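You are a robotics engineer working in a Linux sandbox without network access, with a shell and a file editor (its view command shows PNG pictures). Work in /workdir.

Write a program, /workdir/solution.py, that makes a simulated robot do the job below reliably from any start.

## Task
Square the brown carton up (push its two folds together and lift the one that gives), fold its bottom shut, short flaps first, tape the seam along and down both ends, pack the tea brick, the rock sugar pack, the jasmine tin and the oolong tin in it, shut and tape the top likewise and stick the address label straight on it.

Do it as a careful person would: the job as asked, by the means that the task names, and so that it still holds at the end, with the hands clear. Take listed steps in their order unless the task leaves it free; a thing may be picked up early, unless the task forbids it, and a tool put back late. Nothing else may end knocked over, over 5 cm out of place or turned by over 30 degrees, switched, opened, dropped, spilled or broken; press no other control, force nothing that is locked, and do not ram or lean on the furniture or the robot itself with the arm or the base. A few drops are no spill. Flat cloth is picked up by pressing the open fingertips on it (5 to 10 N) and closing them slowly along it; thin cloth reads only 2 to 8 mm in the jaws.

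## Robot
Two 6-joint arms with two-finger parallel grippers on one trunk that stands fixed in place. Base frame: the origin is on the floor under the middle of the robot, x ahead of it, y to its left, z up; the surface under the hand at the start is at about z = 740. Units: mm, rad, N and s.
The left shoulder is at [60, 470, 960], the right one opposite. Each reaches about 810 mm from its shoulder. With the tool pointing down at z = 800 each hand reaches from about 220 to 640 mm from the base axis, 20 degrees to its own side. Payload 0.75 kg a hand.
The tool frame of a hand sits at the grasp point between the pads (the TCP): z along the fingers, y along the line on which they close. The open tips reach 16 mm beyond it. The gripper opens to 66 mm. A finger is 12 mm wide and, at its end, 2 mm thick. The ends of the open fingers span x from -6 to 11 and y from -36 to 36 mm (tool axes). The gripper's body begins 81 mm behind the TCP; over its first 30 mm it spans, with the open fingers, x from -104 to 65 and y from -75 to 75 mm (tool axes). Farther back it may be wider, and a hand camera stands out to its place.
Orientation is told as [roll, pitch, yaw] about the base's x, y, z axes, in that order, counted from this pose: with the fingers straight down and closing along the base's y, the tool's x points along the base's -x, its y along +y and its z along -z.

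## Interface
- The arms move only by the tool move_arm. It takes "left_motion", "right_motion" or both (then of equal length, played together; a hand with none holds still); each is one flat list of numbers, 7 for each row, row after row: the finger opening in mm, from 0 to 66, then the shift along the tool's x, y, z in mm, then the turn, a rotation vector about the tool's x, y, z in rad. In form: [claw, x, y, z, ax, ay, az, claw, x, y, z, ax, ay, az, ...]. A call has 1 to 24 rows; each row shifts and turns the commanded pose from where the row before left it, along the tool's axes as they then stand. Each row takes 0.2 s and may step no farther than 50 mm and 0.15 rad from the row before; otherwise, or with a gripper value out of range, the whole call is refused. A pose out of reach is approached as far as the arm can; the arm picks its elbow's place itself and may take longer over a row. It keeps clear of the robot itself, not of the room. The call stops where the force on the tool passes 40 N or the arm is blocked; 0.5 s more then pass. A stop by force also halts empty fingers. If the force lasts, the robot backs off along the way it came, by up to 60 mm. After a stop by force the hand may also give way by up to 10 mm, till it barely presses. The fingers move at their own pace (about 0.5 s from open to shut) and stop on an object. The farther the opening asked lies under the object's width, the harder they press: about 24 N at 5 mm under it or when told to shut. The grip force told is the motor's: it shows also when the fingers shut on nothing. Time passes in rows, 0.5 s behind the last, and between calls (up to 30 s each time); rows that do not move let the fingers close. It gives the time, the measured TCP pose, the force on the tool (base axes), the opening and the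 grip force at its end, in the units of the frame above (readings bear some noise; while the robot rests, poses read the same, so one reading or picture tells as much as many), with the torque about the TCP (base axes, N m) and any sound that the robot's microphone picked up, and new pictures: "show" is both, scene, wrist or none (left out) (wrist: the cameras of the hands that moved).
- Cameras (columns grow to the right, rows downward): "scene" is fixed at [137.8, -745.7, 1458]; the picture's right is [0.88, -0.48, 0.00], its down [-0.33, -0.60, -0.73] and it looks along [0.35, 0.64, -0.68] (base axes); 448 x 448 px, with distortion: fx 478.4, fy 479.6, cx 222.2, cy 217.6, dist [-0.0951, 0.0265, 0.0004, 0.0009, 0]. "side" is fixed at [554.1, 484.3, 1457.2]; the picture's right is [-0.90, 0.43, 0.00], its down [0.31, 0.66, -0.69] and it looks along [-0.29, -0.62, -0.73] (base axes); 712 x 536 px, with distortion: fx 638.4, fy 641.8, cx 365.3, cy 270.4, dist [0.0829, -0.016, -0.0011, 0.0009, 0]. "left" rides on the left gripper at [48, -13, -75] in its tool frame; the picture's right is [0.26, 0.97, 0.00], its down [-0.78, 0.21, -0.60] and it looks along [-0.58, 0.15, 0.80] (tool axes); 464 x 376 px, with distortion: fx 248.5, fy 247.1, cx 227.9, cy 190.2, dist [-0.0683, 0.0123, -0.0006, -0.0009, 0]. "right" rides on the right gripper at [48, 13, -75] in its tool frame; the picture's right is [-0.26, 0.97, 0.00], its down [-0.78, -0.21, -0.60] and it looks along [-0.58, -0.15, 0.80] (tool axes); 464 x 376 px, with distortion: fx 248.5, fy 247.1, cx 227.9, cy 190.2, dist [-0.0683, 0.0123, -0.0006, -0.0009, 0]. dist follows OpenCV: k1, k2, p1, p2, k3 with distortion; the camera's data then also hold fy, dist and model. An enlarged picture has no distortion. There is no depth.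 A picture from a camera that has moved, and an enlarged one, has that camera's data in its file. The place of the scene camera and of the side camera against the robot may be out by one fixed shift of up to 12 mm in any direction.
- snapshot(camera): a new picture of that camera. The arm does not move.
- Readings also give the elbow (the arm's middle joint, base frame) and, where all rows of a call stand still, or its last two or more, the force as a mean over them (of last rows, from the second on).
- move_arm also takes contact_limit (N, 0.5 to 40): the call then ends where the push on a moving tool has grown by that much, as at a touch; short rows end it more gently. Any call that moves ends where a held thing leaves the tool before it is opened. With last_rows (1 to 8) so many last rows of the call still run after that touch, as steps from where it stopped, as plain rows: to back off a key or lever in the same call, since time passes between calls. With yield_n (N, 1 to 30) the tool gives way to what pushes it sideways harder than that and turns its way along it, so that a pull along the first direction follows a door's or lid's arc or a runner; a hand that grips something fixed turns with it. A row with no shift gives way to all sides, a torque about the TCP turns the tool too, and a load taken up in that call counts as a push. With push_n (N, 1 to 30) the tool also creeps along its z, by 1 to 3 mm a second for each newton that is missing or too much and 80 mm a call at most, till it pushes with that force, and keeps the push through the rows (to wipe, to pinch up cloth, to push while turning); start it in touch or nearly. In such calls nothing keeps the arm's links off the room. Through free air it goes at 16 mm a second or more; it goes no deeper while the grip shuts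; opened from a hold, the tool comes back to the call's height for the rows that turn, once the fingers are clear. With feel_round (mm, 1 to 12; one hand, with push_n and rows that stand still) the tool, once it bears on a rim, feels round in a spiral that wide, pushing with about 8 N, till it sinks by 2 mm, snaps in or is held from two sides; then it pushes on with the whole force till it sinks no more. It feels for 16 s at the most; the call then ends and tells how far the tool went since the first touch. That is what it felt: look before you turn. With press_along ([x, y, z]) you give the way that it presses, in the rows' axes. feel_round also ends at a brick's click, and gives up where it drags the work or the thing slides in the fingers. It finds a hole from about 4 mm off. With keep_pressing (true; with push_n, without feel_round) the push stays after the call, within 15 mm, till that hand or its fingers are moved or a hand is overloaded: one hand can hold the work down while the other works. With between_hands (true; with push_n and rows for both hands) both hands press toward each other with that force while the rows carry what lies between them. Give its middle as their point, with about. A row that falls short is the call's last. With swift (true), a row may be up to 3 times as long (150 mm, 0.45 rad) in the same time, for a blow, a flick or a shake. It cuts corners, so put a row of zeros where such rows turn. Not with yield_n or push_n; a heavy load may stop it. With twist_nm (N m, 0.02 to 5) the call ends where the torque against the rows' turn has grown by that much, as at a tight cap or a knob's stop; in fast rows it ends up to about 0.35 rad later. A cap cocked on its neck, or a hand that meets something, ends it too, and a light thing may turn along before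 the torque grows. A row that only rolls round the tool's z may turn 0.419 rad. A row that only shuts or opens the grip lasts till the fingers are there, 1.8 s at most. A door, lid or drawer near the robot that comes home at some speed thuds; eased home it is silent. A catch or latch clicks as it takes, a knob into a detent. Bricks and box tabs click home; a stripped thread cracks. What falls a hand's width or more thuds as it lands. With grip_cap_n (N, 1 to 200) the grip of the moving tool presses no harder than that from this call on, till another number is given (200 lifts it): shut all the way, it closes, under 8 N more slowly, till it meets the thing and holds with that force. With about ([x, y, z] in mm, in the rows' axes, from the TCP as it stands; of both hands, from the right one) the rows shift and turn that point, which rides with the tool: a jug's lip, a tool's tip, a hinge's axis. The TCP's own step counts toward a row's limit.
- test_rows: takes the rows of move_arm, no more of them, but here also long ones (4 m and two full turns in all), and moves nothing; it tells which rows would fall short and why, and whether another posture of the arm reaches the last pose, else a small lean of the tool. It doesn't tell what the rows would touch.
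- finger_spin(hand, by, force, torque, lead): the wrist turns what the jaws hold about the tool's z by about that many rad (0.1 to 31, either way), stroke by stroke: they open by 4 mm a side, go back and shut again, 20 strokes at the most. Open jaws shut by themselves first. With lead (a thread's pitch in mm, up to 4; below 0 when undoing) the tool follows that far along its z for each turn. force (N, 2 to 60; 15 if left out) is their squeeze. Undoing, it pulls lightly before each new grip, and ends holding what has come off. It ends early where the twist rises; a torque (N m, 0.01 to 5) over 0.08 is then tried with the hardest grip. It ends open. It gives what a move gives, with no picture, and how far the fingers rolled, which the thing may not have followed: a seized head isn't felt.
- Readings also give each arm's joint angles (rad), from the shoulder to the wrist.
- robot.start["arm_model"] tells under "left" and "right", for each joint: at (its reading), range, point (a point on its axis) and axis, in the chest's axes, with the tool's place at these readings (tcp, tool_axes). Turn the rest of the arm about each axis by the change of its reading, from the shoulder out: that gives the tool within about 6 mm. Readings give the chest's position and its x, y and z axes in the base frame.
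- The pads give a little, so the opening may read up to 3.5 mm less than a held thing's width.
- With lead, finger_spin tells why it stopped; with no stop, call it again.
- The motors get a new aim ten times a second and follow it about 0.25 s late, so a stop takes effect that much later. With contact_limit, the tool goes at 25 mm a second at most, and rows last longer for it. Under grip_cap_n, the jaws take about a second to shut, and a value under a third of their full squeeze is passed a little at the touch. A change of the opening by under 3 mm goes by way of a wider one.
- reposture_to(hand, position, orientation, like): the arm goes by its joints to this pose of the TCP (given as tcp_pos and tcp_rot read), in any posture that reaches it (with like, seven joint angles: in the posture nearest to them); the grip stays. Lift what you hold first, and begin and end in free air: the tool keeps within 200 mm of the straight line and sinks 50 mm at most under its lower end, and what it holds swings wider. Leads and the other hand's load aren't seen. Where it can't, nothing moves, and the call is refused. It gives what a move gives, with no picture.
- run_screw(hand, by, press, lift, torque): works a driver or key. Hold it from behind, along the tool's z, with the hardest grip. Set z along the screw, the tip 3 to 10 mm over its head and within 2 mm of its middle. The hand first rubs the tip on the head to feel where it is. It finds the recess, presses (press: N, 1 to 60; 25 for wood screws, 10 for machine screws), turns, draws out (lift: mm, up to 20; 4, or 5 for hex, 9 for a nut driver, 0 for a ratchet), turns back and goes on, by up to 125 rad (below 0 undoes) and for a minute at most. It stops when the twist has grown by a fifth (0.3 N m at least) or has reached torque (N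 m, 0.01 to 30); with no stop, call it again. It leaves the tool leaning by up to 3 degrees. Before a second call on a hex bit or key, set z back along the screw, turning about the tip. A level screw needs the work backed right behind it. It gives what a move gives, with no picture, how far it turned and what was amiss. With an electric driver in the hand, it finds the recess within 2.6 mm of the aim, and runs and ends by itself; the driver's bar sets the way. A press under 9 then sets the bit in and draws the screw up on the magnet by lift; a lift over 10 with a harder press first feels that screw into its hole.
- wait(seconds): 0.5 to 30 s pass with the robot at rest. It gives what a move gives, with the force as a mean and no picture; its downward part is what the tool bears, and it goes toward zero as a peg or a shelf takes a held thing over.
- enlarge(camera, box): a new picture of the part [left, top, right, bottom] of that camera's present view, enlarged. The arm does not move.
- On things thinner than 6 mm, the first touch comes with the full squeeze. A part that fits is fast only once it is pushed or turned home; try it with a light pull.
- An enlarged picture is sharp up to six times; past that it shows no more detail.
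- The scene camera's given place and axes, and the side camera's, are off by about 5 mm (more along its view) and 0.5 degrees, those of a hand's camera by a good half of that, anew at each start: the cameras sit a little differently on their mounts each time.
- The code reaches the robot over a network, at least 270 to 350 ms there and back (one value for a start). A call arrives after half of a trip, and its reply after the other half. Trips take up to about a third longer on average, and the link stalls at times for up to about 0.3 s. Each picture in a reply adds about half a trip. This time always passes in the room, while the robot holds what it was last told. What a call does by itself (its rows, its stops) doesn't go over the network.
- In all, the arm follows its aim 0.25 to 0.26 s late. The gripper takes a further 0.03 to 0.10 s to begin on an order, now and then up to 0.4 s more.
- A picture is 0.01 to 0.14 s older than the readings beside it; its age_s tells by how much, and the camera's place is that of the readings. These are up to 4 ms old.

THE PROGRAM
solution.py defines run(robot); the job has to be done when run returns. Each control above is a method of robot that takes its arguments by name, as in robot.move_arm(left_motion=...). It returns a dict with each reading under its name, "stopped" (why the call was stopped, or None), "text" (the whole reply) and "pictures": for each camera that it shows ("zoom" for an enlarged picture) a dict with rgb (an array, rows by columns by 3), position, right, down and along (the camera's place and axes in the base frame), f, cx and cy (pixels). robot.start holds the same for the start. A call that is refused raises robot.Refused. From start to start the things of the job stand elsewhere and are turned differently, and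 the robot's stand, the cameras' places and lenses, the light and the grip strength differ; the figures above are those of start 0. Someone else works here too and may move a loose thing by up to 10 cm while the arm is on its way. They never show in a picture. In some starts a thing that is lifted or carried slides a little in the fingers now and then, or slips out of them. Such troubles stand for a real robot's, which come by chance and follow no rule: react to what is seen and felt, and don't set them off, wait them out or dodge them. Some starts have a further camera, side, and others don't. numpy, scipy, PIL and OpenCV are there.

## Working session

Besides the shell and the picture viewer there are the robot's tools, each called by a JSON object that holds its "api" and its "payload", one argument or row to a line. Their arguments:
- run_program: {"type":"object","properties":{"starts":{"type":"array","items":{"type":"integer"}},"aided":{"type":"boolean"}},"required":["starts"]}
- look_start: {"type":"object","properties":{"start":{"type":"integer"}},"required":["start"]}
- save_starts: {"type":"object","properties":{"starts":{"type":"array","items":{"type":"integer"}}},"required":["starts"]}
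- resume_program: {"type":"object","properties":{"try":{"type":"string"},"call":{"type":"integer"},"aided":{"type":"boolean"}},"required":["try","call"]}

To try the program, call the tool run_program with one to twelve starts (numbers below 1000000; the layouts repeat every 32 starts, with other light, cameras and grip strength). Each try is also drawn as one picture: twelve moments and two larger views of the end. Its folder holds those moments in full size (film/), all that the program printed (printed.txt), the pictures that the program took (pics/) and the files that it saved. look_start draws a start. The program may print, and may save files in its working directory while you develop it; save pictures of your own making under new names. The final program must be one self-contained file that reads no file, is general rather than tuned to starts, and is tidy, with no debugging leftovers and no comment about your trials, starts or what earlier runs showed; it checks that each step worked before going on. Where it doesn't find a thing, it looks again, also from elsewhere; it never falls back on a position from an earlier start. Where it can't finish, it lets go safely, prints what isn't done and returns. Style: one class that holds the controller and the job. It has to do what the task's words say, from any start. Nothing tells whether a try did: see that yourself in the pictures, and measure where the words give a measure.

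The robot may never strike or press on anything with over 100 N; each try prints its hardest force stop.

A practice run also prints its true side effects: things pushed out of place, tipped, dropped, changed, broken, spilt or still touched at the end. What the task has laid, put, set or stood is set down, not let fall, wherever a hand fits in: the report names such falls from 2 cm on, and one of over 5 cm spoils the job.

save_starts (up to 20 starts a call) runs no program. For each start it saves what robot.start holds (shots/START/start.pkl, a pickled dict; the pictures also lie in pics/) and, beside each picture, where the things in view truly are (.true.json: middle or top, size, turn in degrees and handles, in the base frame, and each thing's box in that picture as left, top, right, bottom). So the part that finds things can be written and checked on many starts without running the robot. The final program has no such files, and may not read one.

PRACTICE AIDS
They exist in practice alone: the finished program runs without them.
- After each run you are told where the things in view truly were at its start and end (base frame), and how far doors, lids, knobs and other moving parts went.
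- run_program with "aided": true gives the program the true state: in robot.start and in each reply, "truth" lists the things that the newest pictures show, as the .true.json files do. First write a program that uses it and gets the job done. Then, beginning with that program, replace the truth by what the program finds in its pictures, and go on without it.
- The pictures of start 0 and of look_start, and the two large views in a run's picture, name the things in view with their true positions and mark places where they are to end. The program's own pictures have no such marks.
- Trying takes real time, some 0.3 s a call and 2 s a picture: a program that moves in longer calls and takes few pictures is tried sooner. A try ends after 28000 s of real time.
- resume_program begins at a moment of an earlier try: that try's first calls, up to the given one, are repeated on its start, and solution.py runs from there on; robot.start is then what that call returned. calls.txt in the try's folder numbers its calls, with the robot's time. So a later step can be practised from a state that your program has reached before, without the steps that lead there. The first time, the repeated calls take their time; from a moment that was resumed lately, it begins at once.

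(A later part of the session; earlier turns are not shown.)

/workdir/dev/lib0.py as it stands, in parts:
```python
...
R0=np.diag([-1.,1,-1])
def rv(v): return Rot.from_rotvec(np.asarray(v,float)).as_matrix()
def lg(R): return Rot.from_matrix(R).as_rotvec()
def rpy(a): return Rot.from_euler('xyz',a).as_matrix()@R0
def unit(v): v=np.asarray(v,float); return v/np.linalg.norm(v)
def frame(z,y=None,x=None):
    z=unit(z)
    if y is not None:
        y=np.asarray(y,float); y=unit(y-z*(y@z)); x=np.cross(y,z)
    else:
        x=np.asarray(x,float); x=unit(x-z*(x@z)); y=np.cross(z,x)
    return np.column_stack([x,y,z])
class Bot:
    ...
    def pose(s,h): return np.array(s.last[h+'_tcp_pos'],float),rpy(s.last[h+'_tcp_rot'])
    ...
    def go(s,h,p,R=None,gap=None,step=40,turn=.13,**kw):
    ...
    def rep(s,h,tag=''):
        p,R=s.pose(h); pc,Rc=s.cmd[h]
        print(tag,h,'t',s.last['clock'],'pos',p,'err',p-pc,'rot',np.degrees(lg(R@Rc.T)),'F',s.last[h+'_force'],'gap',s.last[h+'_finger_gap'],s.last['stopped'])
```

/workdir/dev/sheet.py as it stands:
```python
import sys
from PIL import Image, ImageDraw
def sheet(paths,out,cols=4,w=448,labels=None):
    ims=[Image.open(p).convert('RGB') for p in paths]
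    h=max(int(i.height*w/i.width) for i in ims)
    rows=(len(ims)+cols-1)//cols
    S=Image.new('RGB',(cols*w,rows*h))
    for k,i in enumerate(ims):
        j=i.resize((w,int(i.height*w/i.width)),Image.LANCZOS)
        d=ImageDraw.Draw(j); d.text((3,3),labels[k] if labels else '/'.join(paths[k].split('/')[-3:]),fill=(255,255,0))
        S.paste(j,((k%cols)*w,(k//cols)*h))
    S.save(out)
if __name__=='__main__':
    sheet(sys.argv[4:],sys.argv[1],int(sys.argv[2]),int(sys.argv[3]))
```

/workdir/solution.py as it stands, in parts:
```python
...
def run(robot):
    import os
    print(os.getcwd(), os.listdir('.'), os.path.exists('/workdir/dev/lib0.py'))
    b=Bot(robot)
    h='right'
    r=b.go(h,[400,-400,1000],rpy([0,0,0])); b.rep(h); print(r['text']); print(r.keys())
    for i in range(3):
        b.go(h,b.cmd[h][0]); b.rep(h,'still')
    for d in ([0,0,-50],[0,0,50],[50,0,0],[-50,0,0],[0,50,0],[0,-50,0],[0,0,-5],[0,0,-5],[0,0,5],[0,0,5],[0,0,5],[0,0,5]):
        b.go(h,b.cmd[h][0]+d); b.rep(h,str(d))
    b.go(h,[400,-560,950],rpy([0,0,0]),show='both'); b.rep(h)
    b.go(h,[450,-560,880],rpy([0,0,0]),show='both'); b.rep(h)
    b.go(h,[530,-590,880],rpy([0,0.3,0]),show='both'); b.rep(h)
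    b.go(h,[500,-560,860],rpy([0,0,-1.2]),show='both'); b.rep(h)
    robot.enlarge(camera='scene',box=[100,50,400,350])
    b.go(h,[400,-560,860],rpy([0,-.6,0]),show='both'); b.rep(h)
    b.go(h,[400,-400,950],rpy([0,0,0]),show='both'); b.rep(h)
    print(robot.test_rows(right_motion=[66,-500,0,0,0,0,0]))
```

View /workdir/tmp/s.png

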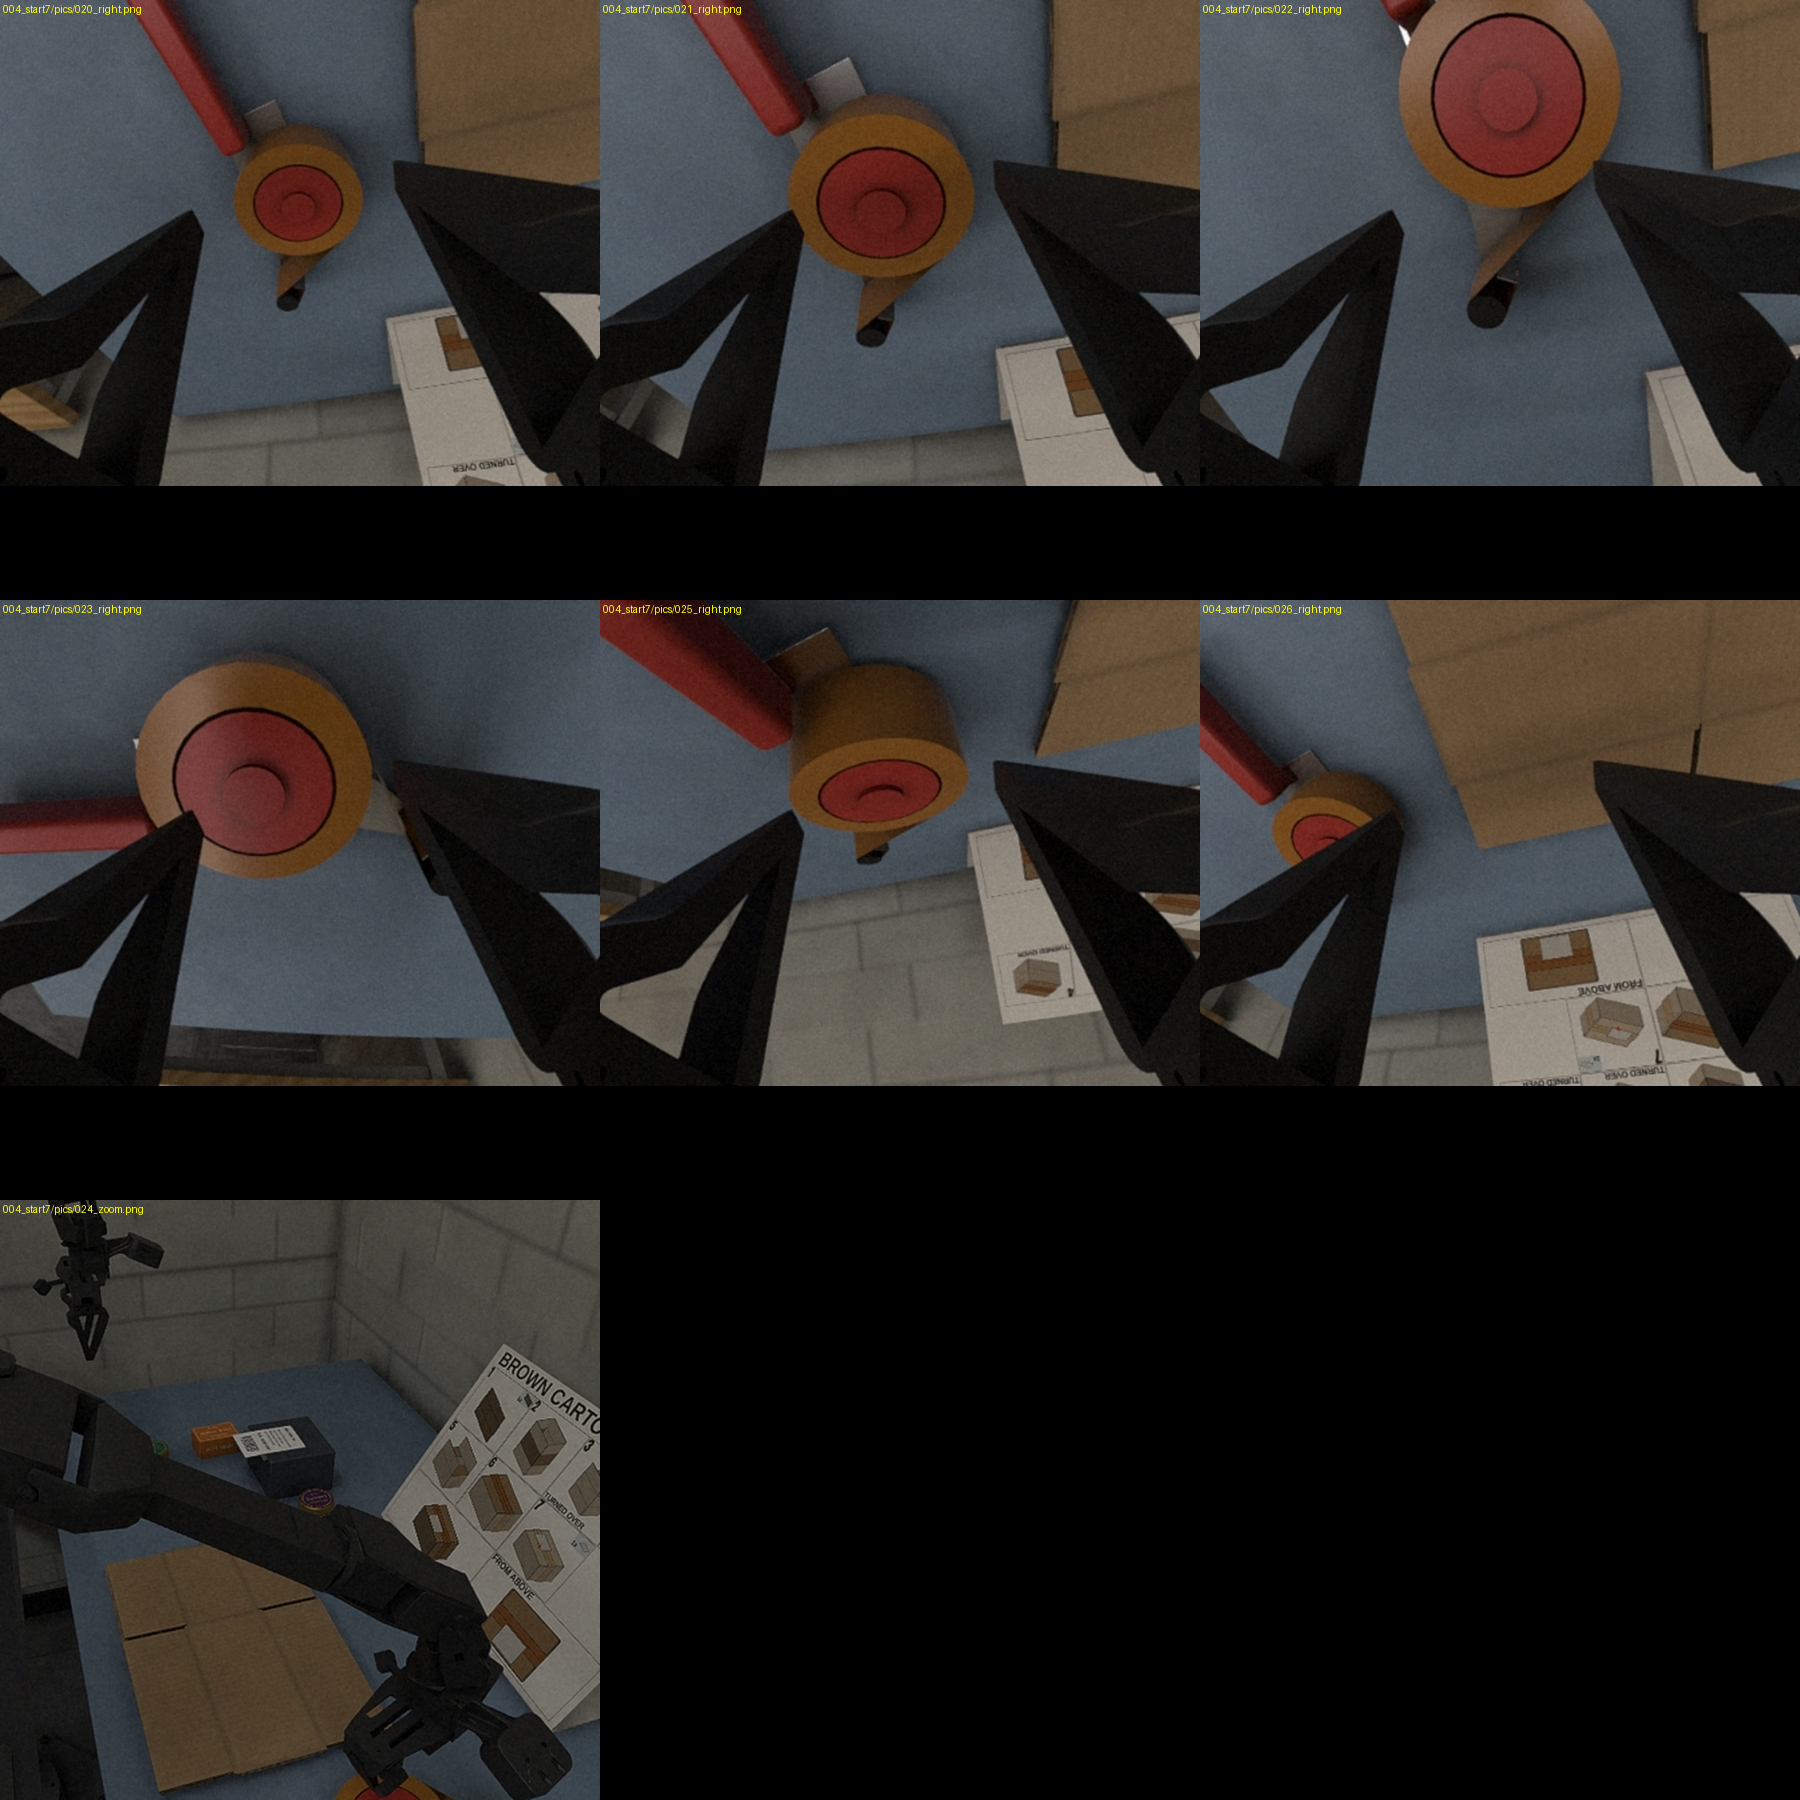

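```bash
cd /workdir; cat >> dev/lib0.py <<'E'
CAM={'left':(np.array([48.,-13,-75]),np.array([[.26,.97,0],[-.78,.21,-.6],[-.58,.15,.8]])),
     'right':(np.array([48.,13,-75]),np.array([[-.26,.97,0],[-.78,-.21,-.6],[-.58,-.15,.8]]))}
def lookpose(h,target,d,dist,xhint,pix=(0,-.3)):
    """tool pose that puts target on a camera ray pointing along d"""
    c,A=CAM[h]; ray=unit(A.T@np.array([pix[0],pix[1],1.]))
    R=frame(d,x=xhint)@frame(ray,x=[1,0,0]).T
    return np.array(target,float)-unit(d)*dist-R@c,R
def truth(r): return {t['name']:t for t in r.get('truth',[])}
def proj(cam,P):
    P=np.atleast_2d(P)-cam['position']; z=P@cam['along']; x=P@cam['right']/z; y=P@cam['down']/z
    if cam.get('dist') is not None:
        k1,k2,p1,p2,k3=cam['dist']; r2=x*x+y*y; k=1+k1*r2+k2*r2*r2+k3*r2**3
        x,y=x*k+2*p1*x*y+p2*(r2+2*x*x),y*k+p1*(r2+2*y*y)+2*p2*x*y
    return np.c_[cam['cx']+cam['f']*x,cam['cy']+cam.get('fy',cam['f'])*y]
E
cat > dev/e1.py <<'E'
def run(robot):
    b=Bot(robot)
    h='right'
    b.go(h,[400,-400,1000],rpy([0,0,0]))
    def shot(t,d,dist,xh,w=80):
        p,R=lookpose(h,t,d,dist,xh); r=b.go(h,p,R,show='wrist'); b.rep(h)
        u,v=proj(r['pictures'][h],t)[0]
        robot.enlarge(camera=h,box=[int(u-w),int(max(0,v-w)),int(u+w),int(max(0,v-w)+2*w)])
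    shot([449,-591,769],[0,0,-1],380,[-1,0,0],120)
    shot([570,-575,790],[0,0,-1],200,[-1,0,0],60)
    shot([570,-575,780],[0,-.6,-1],200,[0,1,0],60)
    shot([570,-575,780],[0.3,.6,-1],200,[0,-1,0],60)
    shot([570,-575,780],[-0.4,0,-1],200,[-1,0,0],60)
    shot([400,-610,770],[0,0,-1],220,[-1,0,0],100)
    shot([400,-610,770],[0,-.7,-1],220,[0,1,0],100)
    shot([420,-460,745],[0,1,-1],220,[0,-1,0],60)
    b.go(h,[400,-400,1000],rpy([0,0,0]))
E
cat dev/lib0.py dev/e1.py > solution.py
```

```text
(no output)
```

{"api": "run_program", "payload": {
  "starts": [7]
}}

```text
start 7: the program ran to its end; ended at 39 s after 20 calls; force stops 0; side effects: none; picture: runs/005_start7/film.png
truly, at the start (base frame, mm): brown carton middle [420.0, -190.0, 742.0], turned -90.0 degrees; tea brick middle [449.0, 41.0, 753.0], turned 155.0 degrees; brown carton inside top [375.0, -190.0, 823.0], turned -90.0 degrees; rock sugar pack middle [527.0, 179.0, 758.0], turned -177.0 degrees; jasmine tin middle [410.0, 151.0, 760.0], turned 84.0 degrees; oolong tin middle [618.0, -65.0, 760.0], turned -180.0 degrees; address label middle [583.0, 60.0, 815.0], turned -90.0 degrees; brown carton front bottom flap middle [329.0, -190.0, 742.0], turned to 0.0 degrees (shut 90.0, open 0.0); brown carton left bottom flap middle [333.0, -160.0, 748.0], turned to 0.0 degrees (shut 90.0, open 0.0); brown carton back bottom flap middle [329.0, -350.0, 751.0], turned to 0.0 degrees (shut 90.0, open 0.0); brown carton left wall middle [420.0, -160.0, 748.0], turned to 2.0 degrees (shut 90.0, open 0.0); brown carton back wall middle [420.0, -350.0, 751.0], turned to 178.0 degrees (shut 90.0, open 0.0); brown carton right bottom flap middle [333.0, -380.0, 745.0],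 turned to -0.0 degrees (shut 90.0, open 0.0); brown carton right wall middle [420.0, -380.0, 745.0], turned to 2.0 degrees (shut 90.0, open 0.0); brown carton left top flap middle [507.0, -160.0, 748.0], turned to 0.0 degrees (shut 90.0, open 0.0); brown carton front top flap middle [511.0, -190.0, 742.0], turned to 0.0 degrees (shut 90.0, open 0.0)
truly, at the end (base frame, mm): brown carton middle [420.0, -190.0, 742.0], turned -90.0 degrees; tea brick middle [449.0, 41.0, 753.0], turned 155.0 degrees; brown carton inside top [375.0, -190.0, 823.0], turned -90.0 degrees; rock sugar pack middle [527.0, 179.0, 758.0], turned -177.0 degrees; jasmine tin middle [410.0, 151.0, 760.0], turned 84.0 degrees; oolong tin middle [618.0, -65.0, 760.0], turned -180.0 degrees; address label middle [583.0, 60.0, 815.0], turned -90.0 degrees; red tape gun middle [449.0, -591.0, 769.0], turned 10.0 degrees; brown carton right wall middle [420.0, -380.0, 745.0], turned to 2.0 degrees (shut 90.0, open 0.0); brown carton right bottom flap middle [333.0, -380.0, 745.0], turned to -0.0 degrees (shut 90.0, open 0.0); brown carton right top flap middle [507.0, -380.0, 745.0], turned to -0.0 degrees (shut 90.0, open 0.0); brown carton back wall middle [420.0, -350.0, 751.0], turned to 178.0 degrees (shut 90.0, open 0.0); brown carton back bottom flap middle [329.0, -350.0, 751.0], turned to 0.0 degrees (shut 90.0, open 0.0); brown carton back top flap middle [511.0, -350.0, 751.0], turned to 0.0 degrees (shut 90.0, open 0.0); label feeder middle [616.0, 60.0, 777.0], turned -90.0 degrees; brown carton left bottom flap middle [333.0, -160.0, 748.0], turned to 0.0 degrees (shut 90.0, open 0.0)
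truly, parts that move: brown carton front bottom flap turns from 90 (shut) to 0 (open) degrees: 0 at the start, 0 to 0 on the way, 0 at the end; brown carton left bottom flap turns from 90 (shut) to 0 (open) degrees: 0 at the start, 0 to 0 on the way, 0 at the end; brown carton back bottom flap turns from 90 (shut) to 0 (open) degrees: 0 at the start, 0 to 0 on the way, 0 at the end; brown carton left wall turns from 90 (shut) to 0 (open) degrees: 2 at the start, 2 to 2 on the way, 2 at the end; brown carton back wall turns from 90 (shut) to 0 (open) degrees: 178 at the start, 178 to 178 on the way, 178 at the end; brown carton right bottom flap turns from 90 (shut) to 0 (open) degrees: -0 at the start, -0 to -0 on the way, -0 at the end; brown carton right wall turns from 90 (shut) to 0 (open) degrees: 2 at the start, 2 to 2 on the way, 2 at the end; brown carton left top flap turns from 90 (shut) to 0 (open) degrees: 0 at the start, 0 to 0 on the way, 0 at the end
 right t 4.0 pos [ 467.5 -596.6 1057.5] err [-1.62  0.72 -4.02] rot [ 1.05 -0.01 -0.6 ] F [-7.6, 2.1, -3.1] gap 65.9 None
 right t 6.5 pos [ 559.6 -586.   943.7] err [-30.52  -4.68  41.18] rot [ 1.   -0.29 -0.06] F [-2.4, 0.2, 0.5] gap 65.9 None
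 right t 10.6 pos [ 530.7 -536.2  920. ] err [-32.98  -1.84  33.17] rot [0.98 0.99 0.25] F [6.5, -0.2, 0.1] gap 65.9 None
 right t 18.5 pos [ 510.4 -611.1  923.2] err [-34.74   2.52  38.35] rot [ 1.15  0.32 -0.3 ] F [-3.9, 2.6, 0.2] gap 65.9 None
 right t 22.0 pos [ 564.1 -597.1  916.5] err [-66.36 -15.78  39.5 ] rot [ 12.22 -20.06  34.49] F [-2.4, 0.5, -0.1] gap 65.9 None
 right t 25.2 pos [ 416.2 -736.9  850.5] err [  -3.92 -120.58  -52.02] rot [ 12.45 -19.83  33.86] F [4.9, -3.7, -0.3] gap 65.9 None
 right t 29.5 pos [ 363.7 -692.5  838.7] err [ -29.98 -142.01  -51.4 ] rot [ 12.57 -20.65  35.35] F [3.0, -2.8, -2.0] gap 65.9 None
 right t 37.1 pos [ 389.  -657.7  823.1] err [ -37.32 -118.22  -29.83] rot [ 11.63 -21.69  37.62] F [-1.8, 1.6, 1.1] gap 65.9 None
```

```bash
cd /workdir; python3 dev/sheet.py tmp/s.png 3 500 $(ls runs/005_start7/pics/*zoom.png | head -6)
```

```text
(no output)
```

View /workdir/tmp/s.png

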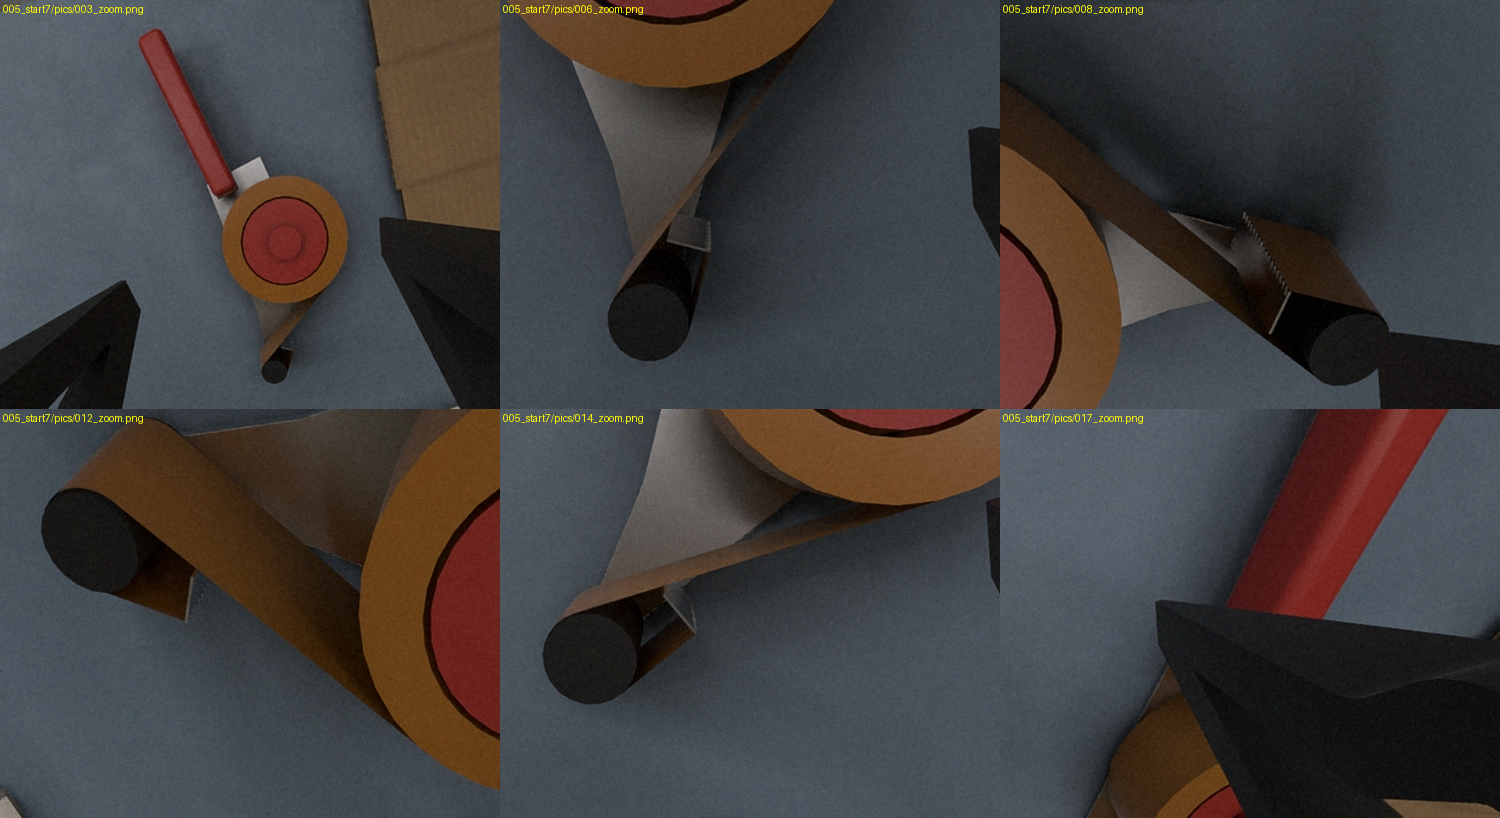

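```bash
cd /workdir; cat > dev/viz.py <<'E'
import numpy as np, json, cv2, sys
sys.path.insert(0,'/workdir/dev')
from lib0 import *
def load(path):
    c=json.load(open(path[:-4]+'.json'))
    for k in('position','right','down','along'): c[k]=np.array(c[k])
    c['rgb']=cv2.imread(path)[:,:,::-1]
    return c
def ortho(c,z,x0,x1,y0,y1,s=3,grid=10):
    xs=np.arange(x0,x1,1/s); ys=np.arange(y1,y0,-1/s)
    X,Y=np.meshgrid(xs,ys); uv=proj(c,np.c_[X.ravel(),Y.ravel(),np.full(X.size,z)]).astype(np.float32).reshape(X.shape+(2,))
    im=cv2.remap(np.ascontiguousarray(c['rgb']),uv[...,0],uv[...,1],cv2.INTER_CUBIC)
    im=np.clip(im*1.6,0,255).astype(np.uint8)
    if grid:
        for x in range(int(np.ceil(x0/grid)*grid),int(x1),grid):
            for y in range(int(np.ceil(y0/grid)*grid),int(y1),grid):
                cv2.circle(im,(int((x-x0)*s),int((y1-y)*s)),1,(255,255,0),-1)
        for x in range(int(np.ceil(x0/grid/5)*grid*5),int(x1),grid*5): cv2.putText(im,str(x),(int((x-x0)*s),10),0,.4,(255,255,0))
        for y in range(int(np.ceil(y0/grid/5)*grid*5),int(y1),grid*5): cv2.putText(im,str(y),(0,int((y1-y)*s)),0,.4,(255,255,0))
    return im
def save(p,im): cv2.imwrite(p,np.ascontiguousarray(im[:,:,::-1]))
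E
python3 -c "
import sys; sys.path.insert(0,'dev')
from viz import *
c=load('runs/005_start7/pics/003_zoom.png'); print({k:v for k,v in c.items() if k!='rgb'},c['rgb'].shape)
d=load('runs/005_start7/pics/006_zoom.png')
save('tmp/s.png',np.vstack([ortho(c,794,280,640,-670,-510,4),ortho(d,796,500,620,-600,-545,12)]))
"
```

```text
{'position': array([ 446.9, -592.8, 1145.1]), 'right': array([0.28, 0.96, 0.01]), 'down': array([ 0.92, -0.27,  0.28]), 'along': array([ 0.27, -0.06, -0.96]), 'f': 374.0, 'cx': 236.1, 'cy': 303.2, 'age_s': 0.115} (380, 464, 3)
```

View /workdir/tmp/s.png

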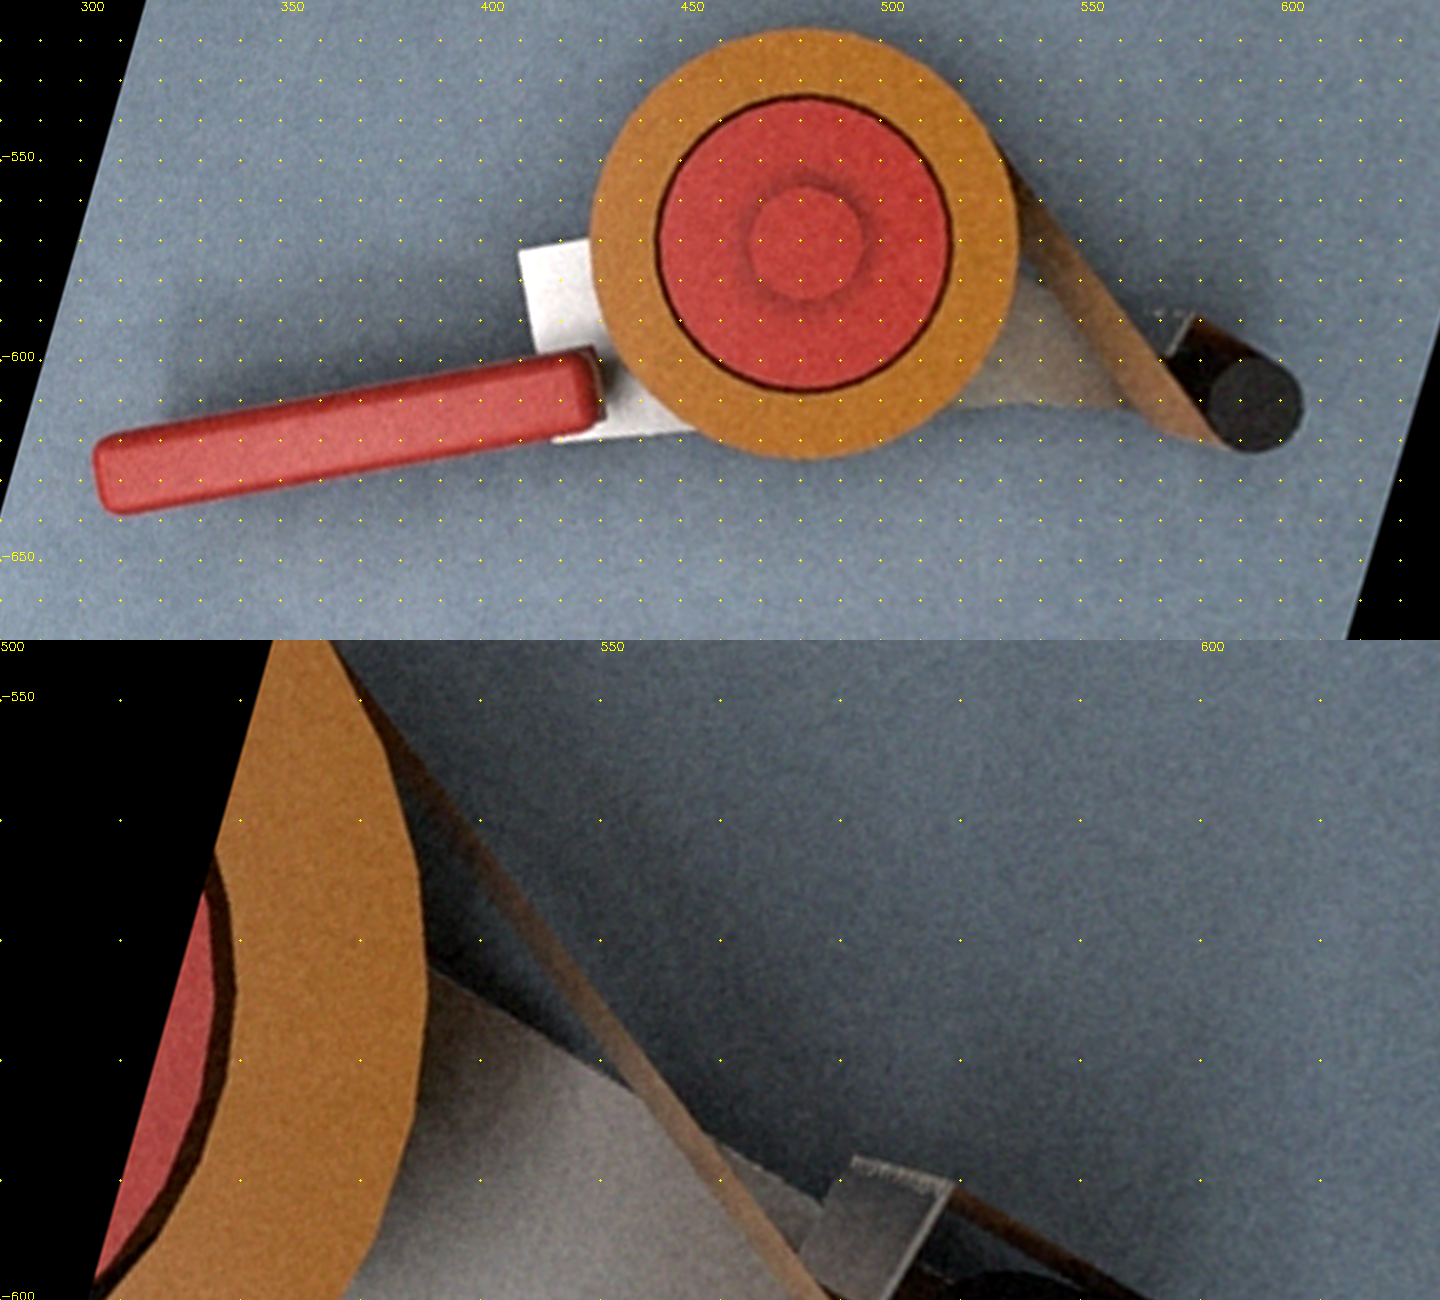

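```bash
cd /workdir; cat > dev/lib1.py <<'E'
from lib0 import *
SH={'left':np.array([60.,470,960]),'right':np.array([60.,-470,960])}
SG={'left':-1.,'right':1.}
LO=np.array([-3.054,-1.815,0.035,-3.054,-1.833,-3.054]); HI=np.array([3.054,1.222,3.107,3.054,2.199,3.054])
def Rz(a): c,s=np.cos(a),np.sin(a); return np.array([[c,-s,0],[s,c,0],[0,0,1.]])
def Ry(a): c,s=np.cos(a),np.sin(a); return np.array([[c,0,s],[0,1.,0],[-s,0,c]])
def Rx(a): c,s=np.cos(a),np.sin(a); return np.array([[1.,0,0],[0,c,-s],[0,s,c]])
def wrap(a): return (a+np.pi)%(2*np.pi)-np.pi
D=np.radians
def fk(h,q):
    g=SG[h]; A=Rz(g*q[0]); E=SH[h]+A@Ry(q[1]+.196)@[0,0,305.85]; F=A@Ry(q[1]+q[2]); W=E+F@[0,0,300.]
    R=F@Rz(g*q[3])@Ry(q[4])@Rz(g*q[5]); return W+R@[0,0,199.74],R,E,W
def ik(h,p,R,flip=False):
    """joints, and the margin of reach (mm)"""
    g=SG[h]; w=np.asarray(p)-199.74*R[:,2]-SH[h]; d=np.linalg.norm(w); m=605.85-d; d=min(d,605.8)
    a0=np.arctan2(w[1],w[0]); th=np.arctan2(np.hypot(w[0],w[1]),w[2])
    a=np.arccos(np.clip((305.85**2+d*d-300**2)/(2*305.85*d),-1,1)); b=np.arccos(np.clip((300**2+d*d-305.85**2)/(600*d),-1,1))
    q1=th-a-.196; q2=th+b-q1
    M=(Rz(a0)@Ry(q1+q2)).T@R; q4=np.arccos(np.clip(M[2,2],-1,1)); q3=np.arctan2(M[1,2],M[0,2]); q5=np.arctan2(M[2,1],-M[2,0])
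    if flip: q3,q4,q5=wrap(q3+np.pi),-q4,wrap(q5+np.pi)
    return np.array([g*a0,q1,q2,g*q3,q4,g*q5]),m
def q6(r,h): q=r[h+'_joint angles']; return np.array([q[0],q[1],q[3],q[4],q[5],q[6]])
def torpy(R): return Rot.from_matrix(R@R0.T).as_euler('xyz')
class B(Bot):
    def plan(s,h,ways,step,turn,ns=None):
        p0,Rc=s.cmd[h]; out=[]; cnt=[]
        for k,(p,R,gap) in enumerate(ways):
            p=np.array(p,float); w=lg(Rc.T@R)
            n=ns[k] if ns else max(1,int(np.ceil(max(np.linalg.norm(p-p0)/step,np.linalg.norm(w)/turn))))
            cnt.append(n)
            for i in range(n):
                out.append((p0+(p-p0)*(i+1)/n,Rc@rv(w*(i+1)/n),gap))
            p0,Rc=p,R
        return out,cnt
    def move(s,step=40,turn=.13,hold=0,**kw):
        """left=/right=: list of (p,R[,gap])"""
        W={}
        for h in('left','right'):
            if h in kw:
                w=kw.pop(h); w=[w] if isinstance(w,tuple) else w; L=[]; Rl=s.cmd[h][1]
                for t in w:
                    if len(t)>2 and t[2] is not None: s.gap[h]=t[2]
                    Rl=Rl if len(t)<2 or t[1] is None else t[1]
                    L.append((t[0],Rl,s.gap[h]))
                W[h]=L
        ns=np.max([s.plan(h,W[h],step,turn)[1] for h in W],0).tolist()
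        P={h:s.plan(h,W[h],step,turn,ns)[0] for h in W}
        for h in P:
            P[h]+=[P[h][-1]]*hold
            for p,R,g in P[h]:
                q,m=ik(h,p,R)
                if m<3 or (q<LO).any() or (q>HI).any(): print('REACH',h,p,q,round(m)); break
        n=len(P[h]); show=kw.pop('show',None)
        for i in range(0,n,24):
            a=dict(kw)
            if show and i+24>=n: a['show']=show
            for h in P:
                p0,Rc=s.cmd[h]; rows=[]
                for p,R,g in P[h][i:i+24]:
                    rows+=[g,*(Rc.T@(p-p0)),*lg(Rc.T@R)]; p0,Rc=p,R
                a[h+'_motion']=[float(v) for v in rows]; s.cmd[h]=(p0,Rc)
            s.last=s.r.move_arm(**a); s.n+=1
            if s.last['stopped'] or 'short' in s.last['text']:
                print('STOP',s.last['stopped'],[l for l in s.last['text'].split('\n') if 'short' in l])
                for h in P: s.cmd[h]=s.pose(h)
                break
        return s.last
    n=0
    def grip(s,h,gap,**kw): return s.move(**{h:(*s.cmd[h],gap)},**kw)
    def by(s,h,d,**kw): return s.move(**{h:(s.cmd[h][0]+d,s.cmd[h][1])},**kw)
    def to(s,h,p,R=None,gap=None,**kw): return s.move(**{h:(p,R,gap)},**kw)
    def fix(s,h,p,R=None,n=2,tol=1.5,**kw):
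        for i in range(n):
            pm,Rm=s.pose(h); e=np.array(p)-pm
            if np.linalg.norm(e)<tol: break
            s.to(h,s.cmd[h][0]+e,s.cmd[h][1] if R is None else R@Rm.T@s.cmd[h][1],**kw)
    def sync(s,h,p,R):
        s.last=s.r.reposture_to(hand=h,position=[float(v) for v in p],orientation=[float(v) for v in torpy(R)],like=s.last[h+'_joint angles']); s.cmd[h]=(np.array(p,float),R)
    def rep(s,h,tag=''):
        p,R=s.pose(h); pc,Rc=s.cmd[h]; L=s.last
        print(tag,h[0],'t',L['clock'],'p',p.round(1),'e',(p-pc).round(1),'r',np.degrees(lg(R@Rc.T)).round(1),'F',L[h+'_force'],'M',L[h+'_moment'],'g',L[h+'_finger_gap'],L[h+'_grasp_force'],[l for l in L['text'].split('\n') if 'sound' in l or 'heard' in l] or '')
    def tr(s,*names,r=None):
        T=truth(r or s.last)
        for n in names:
            if n=='carton':
                c=T.get('brown carton'); 
                print('   carton',c and (c['centre'],c['yaw'],c['tilt'],c['size']),{k[13:].replace(' flap','').replace('bottom','B').replace('top','T').replace(' wall','W').replace(' ',''):t['now'] for k,t in sorted(T.items()) if 'now' in t})
            else:
                for k,t in T.items():
                    if n in k: print('  ',{a:b for a,b in t.items() if a not in('box',)})
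E
cat > dev/e1.py <<'E'
import sys; sys.path.insert(0,'/workdir/dev')
from lib1 import *
def run(robot):
    b=B(robot); h='right'
    for k in('left','right'): print(ik(k,*b.pose(k)),q6(b.last,k))
    H=np.array([360,-624,769.]); u=Rz(D(10))@[1,0,0]; v=Rz(D(10))@[0,1,0]; Z=np.array([0,0,1.])
    for tilt,du in((0,50),(45,45),(70,50)):
        R=frame(u*np.sin(D(tilt))-Z*np.cos(D(tilt)),y=v); p=H+u*du
        b.to(h,p+Z*100,R,50); b.to(h,p+Z*25,step=20); b.fix(h,p+Z*25); b.by(h,-Z*25,step=10); b.fix(h,p); b.rep(h,'at')
        b.grip(h,0,show='wrist'); b.rep(h,'shut'); b.tr('gun')
        b.by(h,Z*30,step=6); b.rep(h,'up30'); b.tr('gun')
        b.by(h,Z*50,step=10,hold=3,show='both'); b.rep(h,'up80'); b.tr('gun')
        b.last=robot.wait(seconds=5); b.tr('gun')
        b.by(h,-Z*80,step=10); b.grip(h,50); b.by(h,Z*100,show='wrist'); b.tr('gun')
        g=truth(b.last)['red tape gun']; H=np.array(g['handles'][0]); u=Rz(D(g['yaw']))@[1,0,0]; v=np.cross(Z,u)
E
cp dev/e1.py solution.py
```

```text
(no output)
```

{"api": "run_program", "payload": {
  "starts": [7],
  "aided": true
}}

```text
start 7: the program ran to its end; ended at 81 s after 38 calls; force stops 0; side effects: none; picture: runs/006_start7/film.png
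truly, at the start (base frame, mm): brown carton middle [420.0, -190.0, 742.0], turned -90.0 degrees; tea brick middle [449.0, 41.0, 753.0], turned 155.0 degrees; brown carton inside top [375.0, -190.0, 823.0], turned -90.0 degrees; rock sugar pack middle [527.0, 179.0, 758.0], turned -177.0 degrees; jasmine tin middle [410.0, 151.0, 760.0], turned 84.0 degrees; oolong tin middle [618.0, -65.0, 760.0], turned -180.0 degrees; address label middle [583.0, 60.0, 815.0], turned -90.0 degrees; brown carton front bottom flap middle [329.0, -190.0, 742.0], turned to 0.0 degrees (shut 90.0, open 0.0); brown carton left bottom flap middle [333.0, -160.0, 748.0], turned to 0.0 degrees (shut 90.0, open 0.0); brown carton back bottom flap middle [329.0, -350.0, 751.0], turned to 0.0 degrees (shut 90.0, open 0.0); brown carton left wall middle [420.0, -160.0, 748.0], turned to 2.0 degrees (shut 90.0, open 0.0); brown carton back wall middle [420.0, -350.0, 751.0], turned to 178.0 degrees (shut 90.0, open 0.0); brown carton right bottom flap middle [333.0, -380.0, 745.0], turned to -0.0 degrees (shut 90.0, open 0.0); brown carton right wall middle [420.0, -380.0, 745.0], turned to 2.0 degrees (shut 90.0, open 0.0); brown carton left top flap middle [507.0, -160.0, 748.0], turned to 0.0 degrees (shut 90.0, open 0.0); brown carton front top flap middle [511.0, -190.0, 742.0], turned to 0.0 degrees (shut 90.0, open 0.0)
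truly, at the end (base frame, mm): brown carton middle [420.0, -190.0, 742.0], turned -90.0 degrees; tea brick middle [449.0, 41.0, 753.0], turned 155.0 degrees; brown carton inside top [375.0, -190.0, 823.0], turned -90.0 degrees; rock sugar pack middle [527.0, 179.0, 758.0], turned -177.0 degrees; jasmine tin middle [410.0, 151.0, 760.0], turned 84.0 degrees; oolong tin middle [618.0, -65.0, 760.0], turned -180.0 degrees; address label middle [583.0, 60.0, 815.0], turned -90.0 degrees; red tape gun middle [444.0, -583.0, 769.0], turned 20.0 degrees; brown carton right wall middle [420.0, -380.0, 745.0], turned to 2.0 degrees (shut 90.0, open 0.0); brown carton right bottom flap middle [333.0, -380.0, 745.0], turned to -0.0 degrees (shut 90.0, open 0.0); brown carton right top flap middle [507.0, -380.0, 745.0], turned to -0.0 degrees (shut 90.0, open 0.0); brown carton back wall middle [420.0, -350.0, 751.0], turned to 178.0 degrees (shut 90.0, open 0.0); brown carton back bottom flap middle [329.0, -350.0, 751.0], turned to 0.0 degrees (shut 90.0, open 0.0); brown carton back top flap middle [511.0, -350.0, 751.0], turned to 0.0 degrees (shut 90.0, open 0.0); label feeder middle [616.0, 60.0, 777.0], turned -90.0 degrees; brown carton left bottom flap middle [333.0, -160.0, 748.0], turned to 0.0 degrees (shut 90.0, open 0.0)
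truly, parts that move: brown carton front bottom flap turns from 90 (shut) to 0 (open) degrees: 0 at the start, 0 to 0 on the way, 0 at the end; brown carton left bottom flap turns from 90 (shut) to 0 (open) degrees: 0 at the start, 0 to 0 on the way, 0 at the end; brown carton back bottom flap turns from 90 (shut) to 0 (open) degrees: 0 at the start, 0 to 0 on the way, 0 at the end; brown carton left wall turns from 90 (shut) to 0 (open) degrees: 2 at the start, 2 to 2 on the way, 2 at the end; brown carton back wall turns from 90 (shut) to 0 (open) degrees: 178 at the start, 178 to 178 on the way, 178 at the end; brown carton right bottom flap turns from 90 (shut) to 0 (open) degrees: -0 at the start, -0 to -0 on the way, -0 at the end; brown carton right wall turns from 90 (shut) to 0 (open) degrees: 2 at the start, 2 to 2 on the way, 2 at the end; brown carton left top flap turns from 90 (shut) to 0 (open) degrees: 0 at the start, 0 to 0 on the way, 0 at the end
98.0], 'handles': [[359.0, -628.0, 769.0]]}
REACH right [ 407.51 -615.9   794.  ] [-0.86  0.66  2.41  2.01  1.19 -3.07] 335
REACH right [ 404.94 -624.71  787.67] [-0.89  0.68  2.38  1.98  1.19 -3.07] 328
STOP None ['right hand out of reach, approached as far as the arm can: row 3 (row 3: joint 6 at its end (1 is at the shoulder); short by 10.0 mm and 0.017 rad)']
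REACH right [ 407.51 -615.9   769.  ] [-0.86  0.76  2.36  2.01  1.22 -3.1 ] 322
STOP None ['right hand out of reach, approached as far as the arm can: row 1 (row 1: joint 6 at its end (1 is at the shoulder); short by 10.0 mm and 0.0 rad)']
REACH right [ 407.51 -615.9   769.  ] [-0.86  0.76  2.36  2.01  1.22 -3.09] 322
STOP None ['right hand out of reach, approached as far as the arm can: row 1 (row 1: joint 6 at its end (1 is at the shoulder); short by 7.0 mm and 0.0 rad)']
at r t 61.5 p [ 408.5 -621.2  775.8] e [0. 0. 0.] r [0. 0. 0.] F [-2.5, 1.3, 4.3] M [-0.1, 0.28, 0.05] g 50.2 0.1 
REACH right [ 408.5 -621.2  775.8] [-0.87  0.73  2.36  2.    1.21 -3.06] 321
shut r t 63.4 p [ 408.9 -621.4  775.5] e [ 0.4 -0.2 -0.3] r [-0.  -0.1  0.1] F [-3.5, 1.1, 4.7] M [-0.3, 0.21, -0.05] g 22.7 32.6 
   {'name': 'red tape gun', 'centre': [442.0, -586.0, 772.0], 'size': [307.0, 125.0, 58.0], 'yaw': 19.0, 'tilt': 5, 'foot_top_z': [730.0, 815.0], 'handles': [[360.0, -633.0, 764.0]]}
up30 r t 65.5 p [ 407.9 -619.   794.9] e [ -0.6   2.2 -10.9] r [0.5 1.1 0.3] F [1.1, -2.1, -9.7] M [-0.2, 0.16, -0.03] g 22.7 33.0 
   {'name': 'red tape gun', 'centre': [441.0, -584.0, 791.0], 'size': [307.0, 125.0, 58.0], 'yaw': 19.0, 'tilt': 4, 'foot_top_z': [750.0, 832.0], 'handles': [[359.0, -632.0, 784.0]]}
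up80 r t 68.0 p [ 408.1 -619.7  845.4] e [ -0.4   1.5 -10.4] r [0.2 1.1 0.3] F [1.5, -2.0, -8.9] M [-0.2, 0.13, 0.04] g 22.7 32.9 
   {'name': 'red tape gun', 'centre': [442.0, -586.0, 841.0], 'size': [307.0, 125.0, 58.0], 'yaw': 19.0, 'tilt': 4, 'foot_top_z': [801.0, 881.0], 'handles': [[359.0, -633.0, 834.0]]}
   {'name': 'red tape gun', 'centre': [441.0, -585.0, 841.0], 'size': [307.0, 125.0, 58.0], 'yaw': 19.0, 'tilt': 4, 'foot_top_z': [801.0, 881.0], 'handles': [[359.0, -632.0, 835.0]]}
REACH right [ 408.5 -621.2  775.8] [-0.87  0.73  2.36  2.    1.21 -3.06] 321
REACH right [ 408.5 -621.2  775.8] [-0.87  0.73  2.36  2.    1.21 -3.06] 321
   {'name': 'red tape gun', 'centre': [444.0, -583.0, 769.0], 'size': [307.0, 125.0, 58.0], 'yaw': 20.0, 'tilt': 0, 'foot_top_z': [740.0, 798.0], 'handles': [[362.0, -631.0, 769.0]]}
```

```bash
cd /workdir; head -24 runs/006_start7/printed.txt | sed "s/'name': 'red tape gun', //; s/'size': [^]]*], //" | cut -c1-200; python3 dev/sheet.py tmp/s.png 4 420 $(ls runs/006_start7/pics/*{right,scene}.png | sort | sed -n '3,5p;7,9p;12,13p')
```

```text
(array([ 0.91,  0.31,  1.38, -0.  ,  1.47,  0.91]), np.float64(103.2908552191119)) [0.91 0.31 1.38 0.   1.47 0.91]
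(array([ 0.68,  0.01,  1.68, -0.  ,  1.47,  0.67]), np.float64(159.53772549187966)) [0.68 0.01 1.68 0.   1.48 0.67]
at r t 8.4 p [ 409.6 -615.7  768.3] e [4.  5.8 0.6] r [ 0.9 -0.4 -0.1] F [1.6, 0.1, 1.7] M [0.05, 0.04, -0.02] g 49.9 0.2 
shut r t 9.7 p [ 409.6 -615.7  767.8] e [4.  5.8 0.1] r [ 1.  -0.4 -0.1] F [0.5, -0.9, 5.1] M [0.2, 0.21, 0.0] g 21.8 33.2 
   {'centre': [449.0, -592.0, 769.0], 'yaw': 10.0, 'tilt': 0, 'foot_top_z': [740.0, 798.0], 'handles': [[360.0, -626.0, 769.0]]}
up30 r t 11.7 p [ 402.1 -612.6  785. ] e [ -3.5   8.9 -12.7] r [ 1.8  1.5 -0.1] F [2.8, -0.9, -7.8] M [-0.13, 0.21, -0.07] g 21.8 33.1 
   {'centre': [442.0, -589.0, 783.0], 'yaw': 10.0, 'tilt': 4, 'foot_top_z': [743.0, 824.0], 'handles': [[353.0, -623.0, 790.0]]}
up80 r t 14.2 p [ 399.1 -611.9  832.8] e [ -6.5   9.6 -14.9] r [2.  2.1 0.2] F [0.2, 0.6, -7.1] M [-0.14, 0.22, 0.0] g 21.8 32.8 
   {'centre': [439.0, -588.0, 829.0], 'yaw': 11.0, 'tilt': 6, 'foot_top_z': [783.0, 876.0], 'handles': [[351.0, -622.0, 839.0]]}
   {'centre': [440.0, -589.0, 831.0], 'yaw': 11.0, 'tilt': 6, 'foot_top_z': [785.0, 877.0], 'handles': [[352.0, -623.0, 840.0]]}
   {'centre': [448.0, -593.0, 769.0], 'yaw': 10.0, 'tilt': 0, 'foot_top_z': [740.0, 798.0], 'handles': [[359.0, -626.0, 769.0]]}
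at r t 34.2 p [ 402.3 -617.6  768.5] e [ 0.2  7.8 -1.5] r [ 1.5  0.1 -0. ] F [-2.9, 1.7, 3.4] M [-0.01, 0.18, -0.07] g 49.6 0.0 
shut r t 35.5 p [ 402.8 -619.3  768. ] e [ 0.7  6.1 -2. ] r [1.2 0.1 0. ] F [-1.9, 2.5, 1.6] M [-0.07, -0.04, -0.01] g 22.4 32.8 
   {'centre': [446.0, -588.0, 769.0], 'yaw': 14.0, 'tilt': 1, 'foot_top_z': [740.0, 799.0], 'handles': [[360.0, -627.0, 769.0]]}
up30 r t 37.6 p [ 401.3 -619.4  789.5] e [ -0.8   6.  -10.5] r [1.3 1.1 0.1] F [2.3, -2.3, -8.3] M [-0.15, 0.2, 0.03] g 22.4 33.0 
   {'centre': [445.0, -589.0, 790.0], 'yaw': 14.0, 'tilt': 1, 'foot_top_z': [759.0, 822.0], 'handles': [[358.0, -628.0, 791.0]]}
up80 r t 40.1 p [ 399.8 -617.3  838.1] e [ -2.3   8.1 -11.9] r [1.5 1.3 0.6] F [1.9, -0.9, -6.9] M [-0.16, 0.22, 0.03] g 22.4 33.4 
   {'centre': [444.0, -588.0, 839.0], 'yaw': 14.0, 'tilt': 1, 'foot_top_z': [807.0, 871.0], 'handles': [[357.0, -627.0, 840.0]]}
   {'centre': [444.0, -588.0, 840.0], 'yaw': 14.0, 'tilt': 1, 'foot_top_z': [808.0, 872.0], 'handles': [[357.0, -627.0, 841.0]]}
   {'centre': [445.0, -588.0, 769.0], 'yaw': 14.0, 'tilt': 0, 'foot_top_z': [740.0, 798.0], 'handles': [[359.0, -628.0, 769.0]]}
REACH right [ 407.51 -615.9   794.  ] [-0.86  0.66  2.41  2.01  1.19 -3.07] 335
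REACH right [ 404.94 -624.71  787.67] [-0.89  0.68  2.38  1.98  1.19 -3.07] 328
STOP None ['right hand out of reach, approached as far as the arm can: row 3 (row 3: joint 6 at its end (1 is at the shoulder); short by 10.0 mm and 0.017 rad)']
REACH right [ 407.51 -615.9   769.  ] [-0.86  0.76  2.36  2.01  1.22 -3.1 ] 322
```

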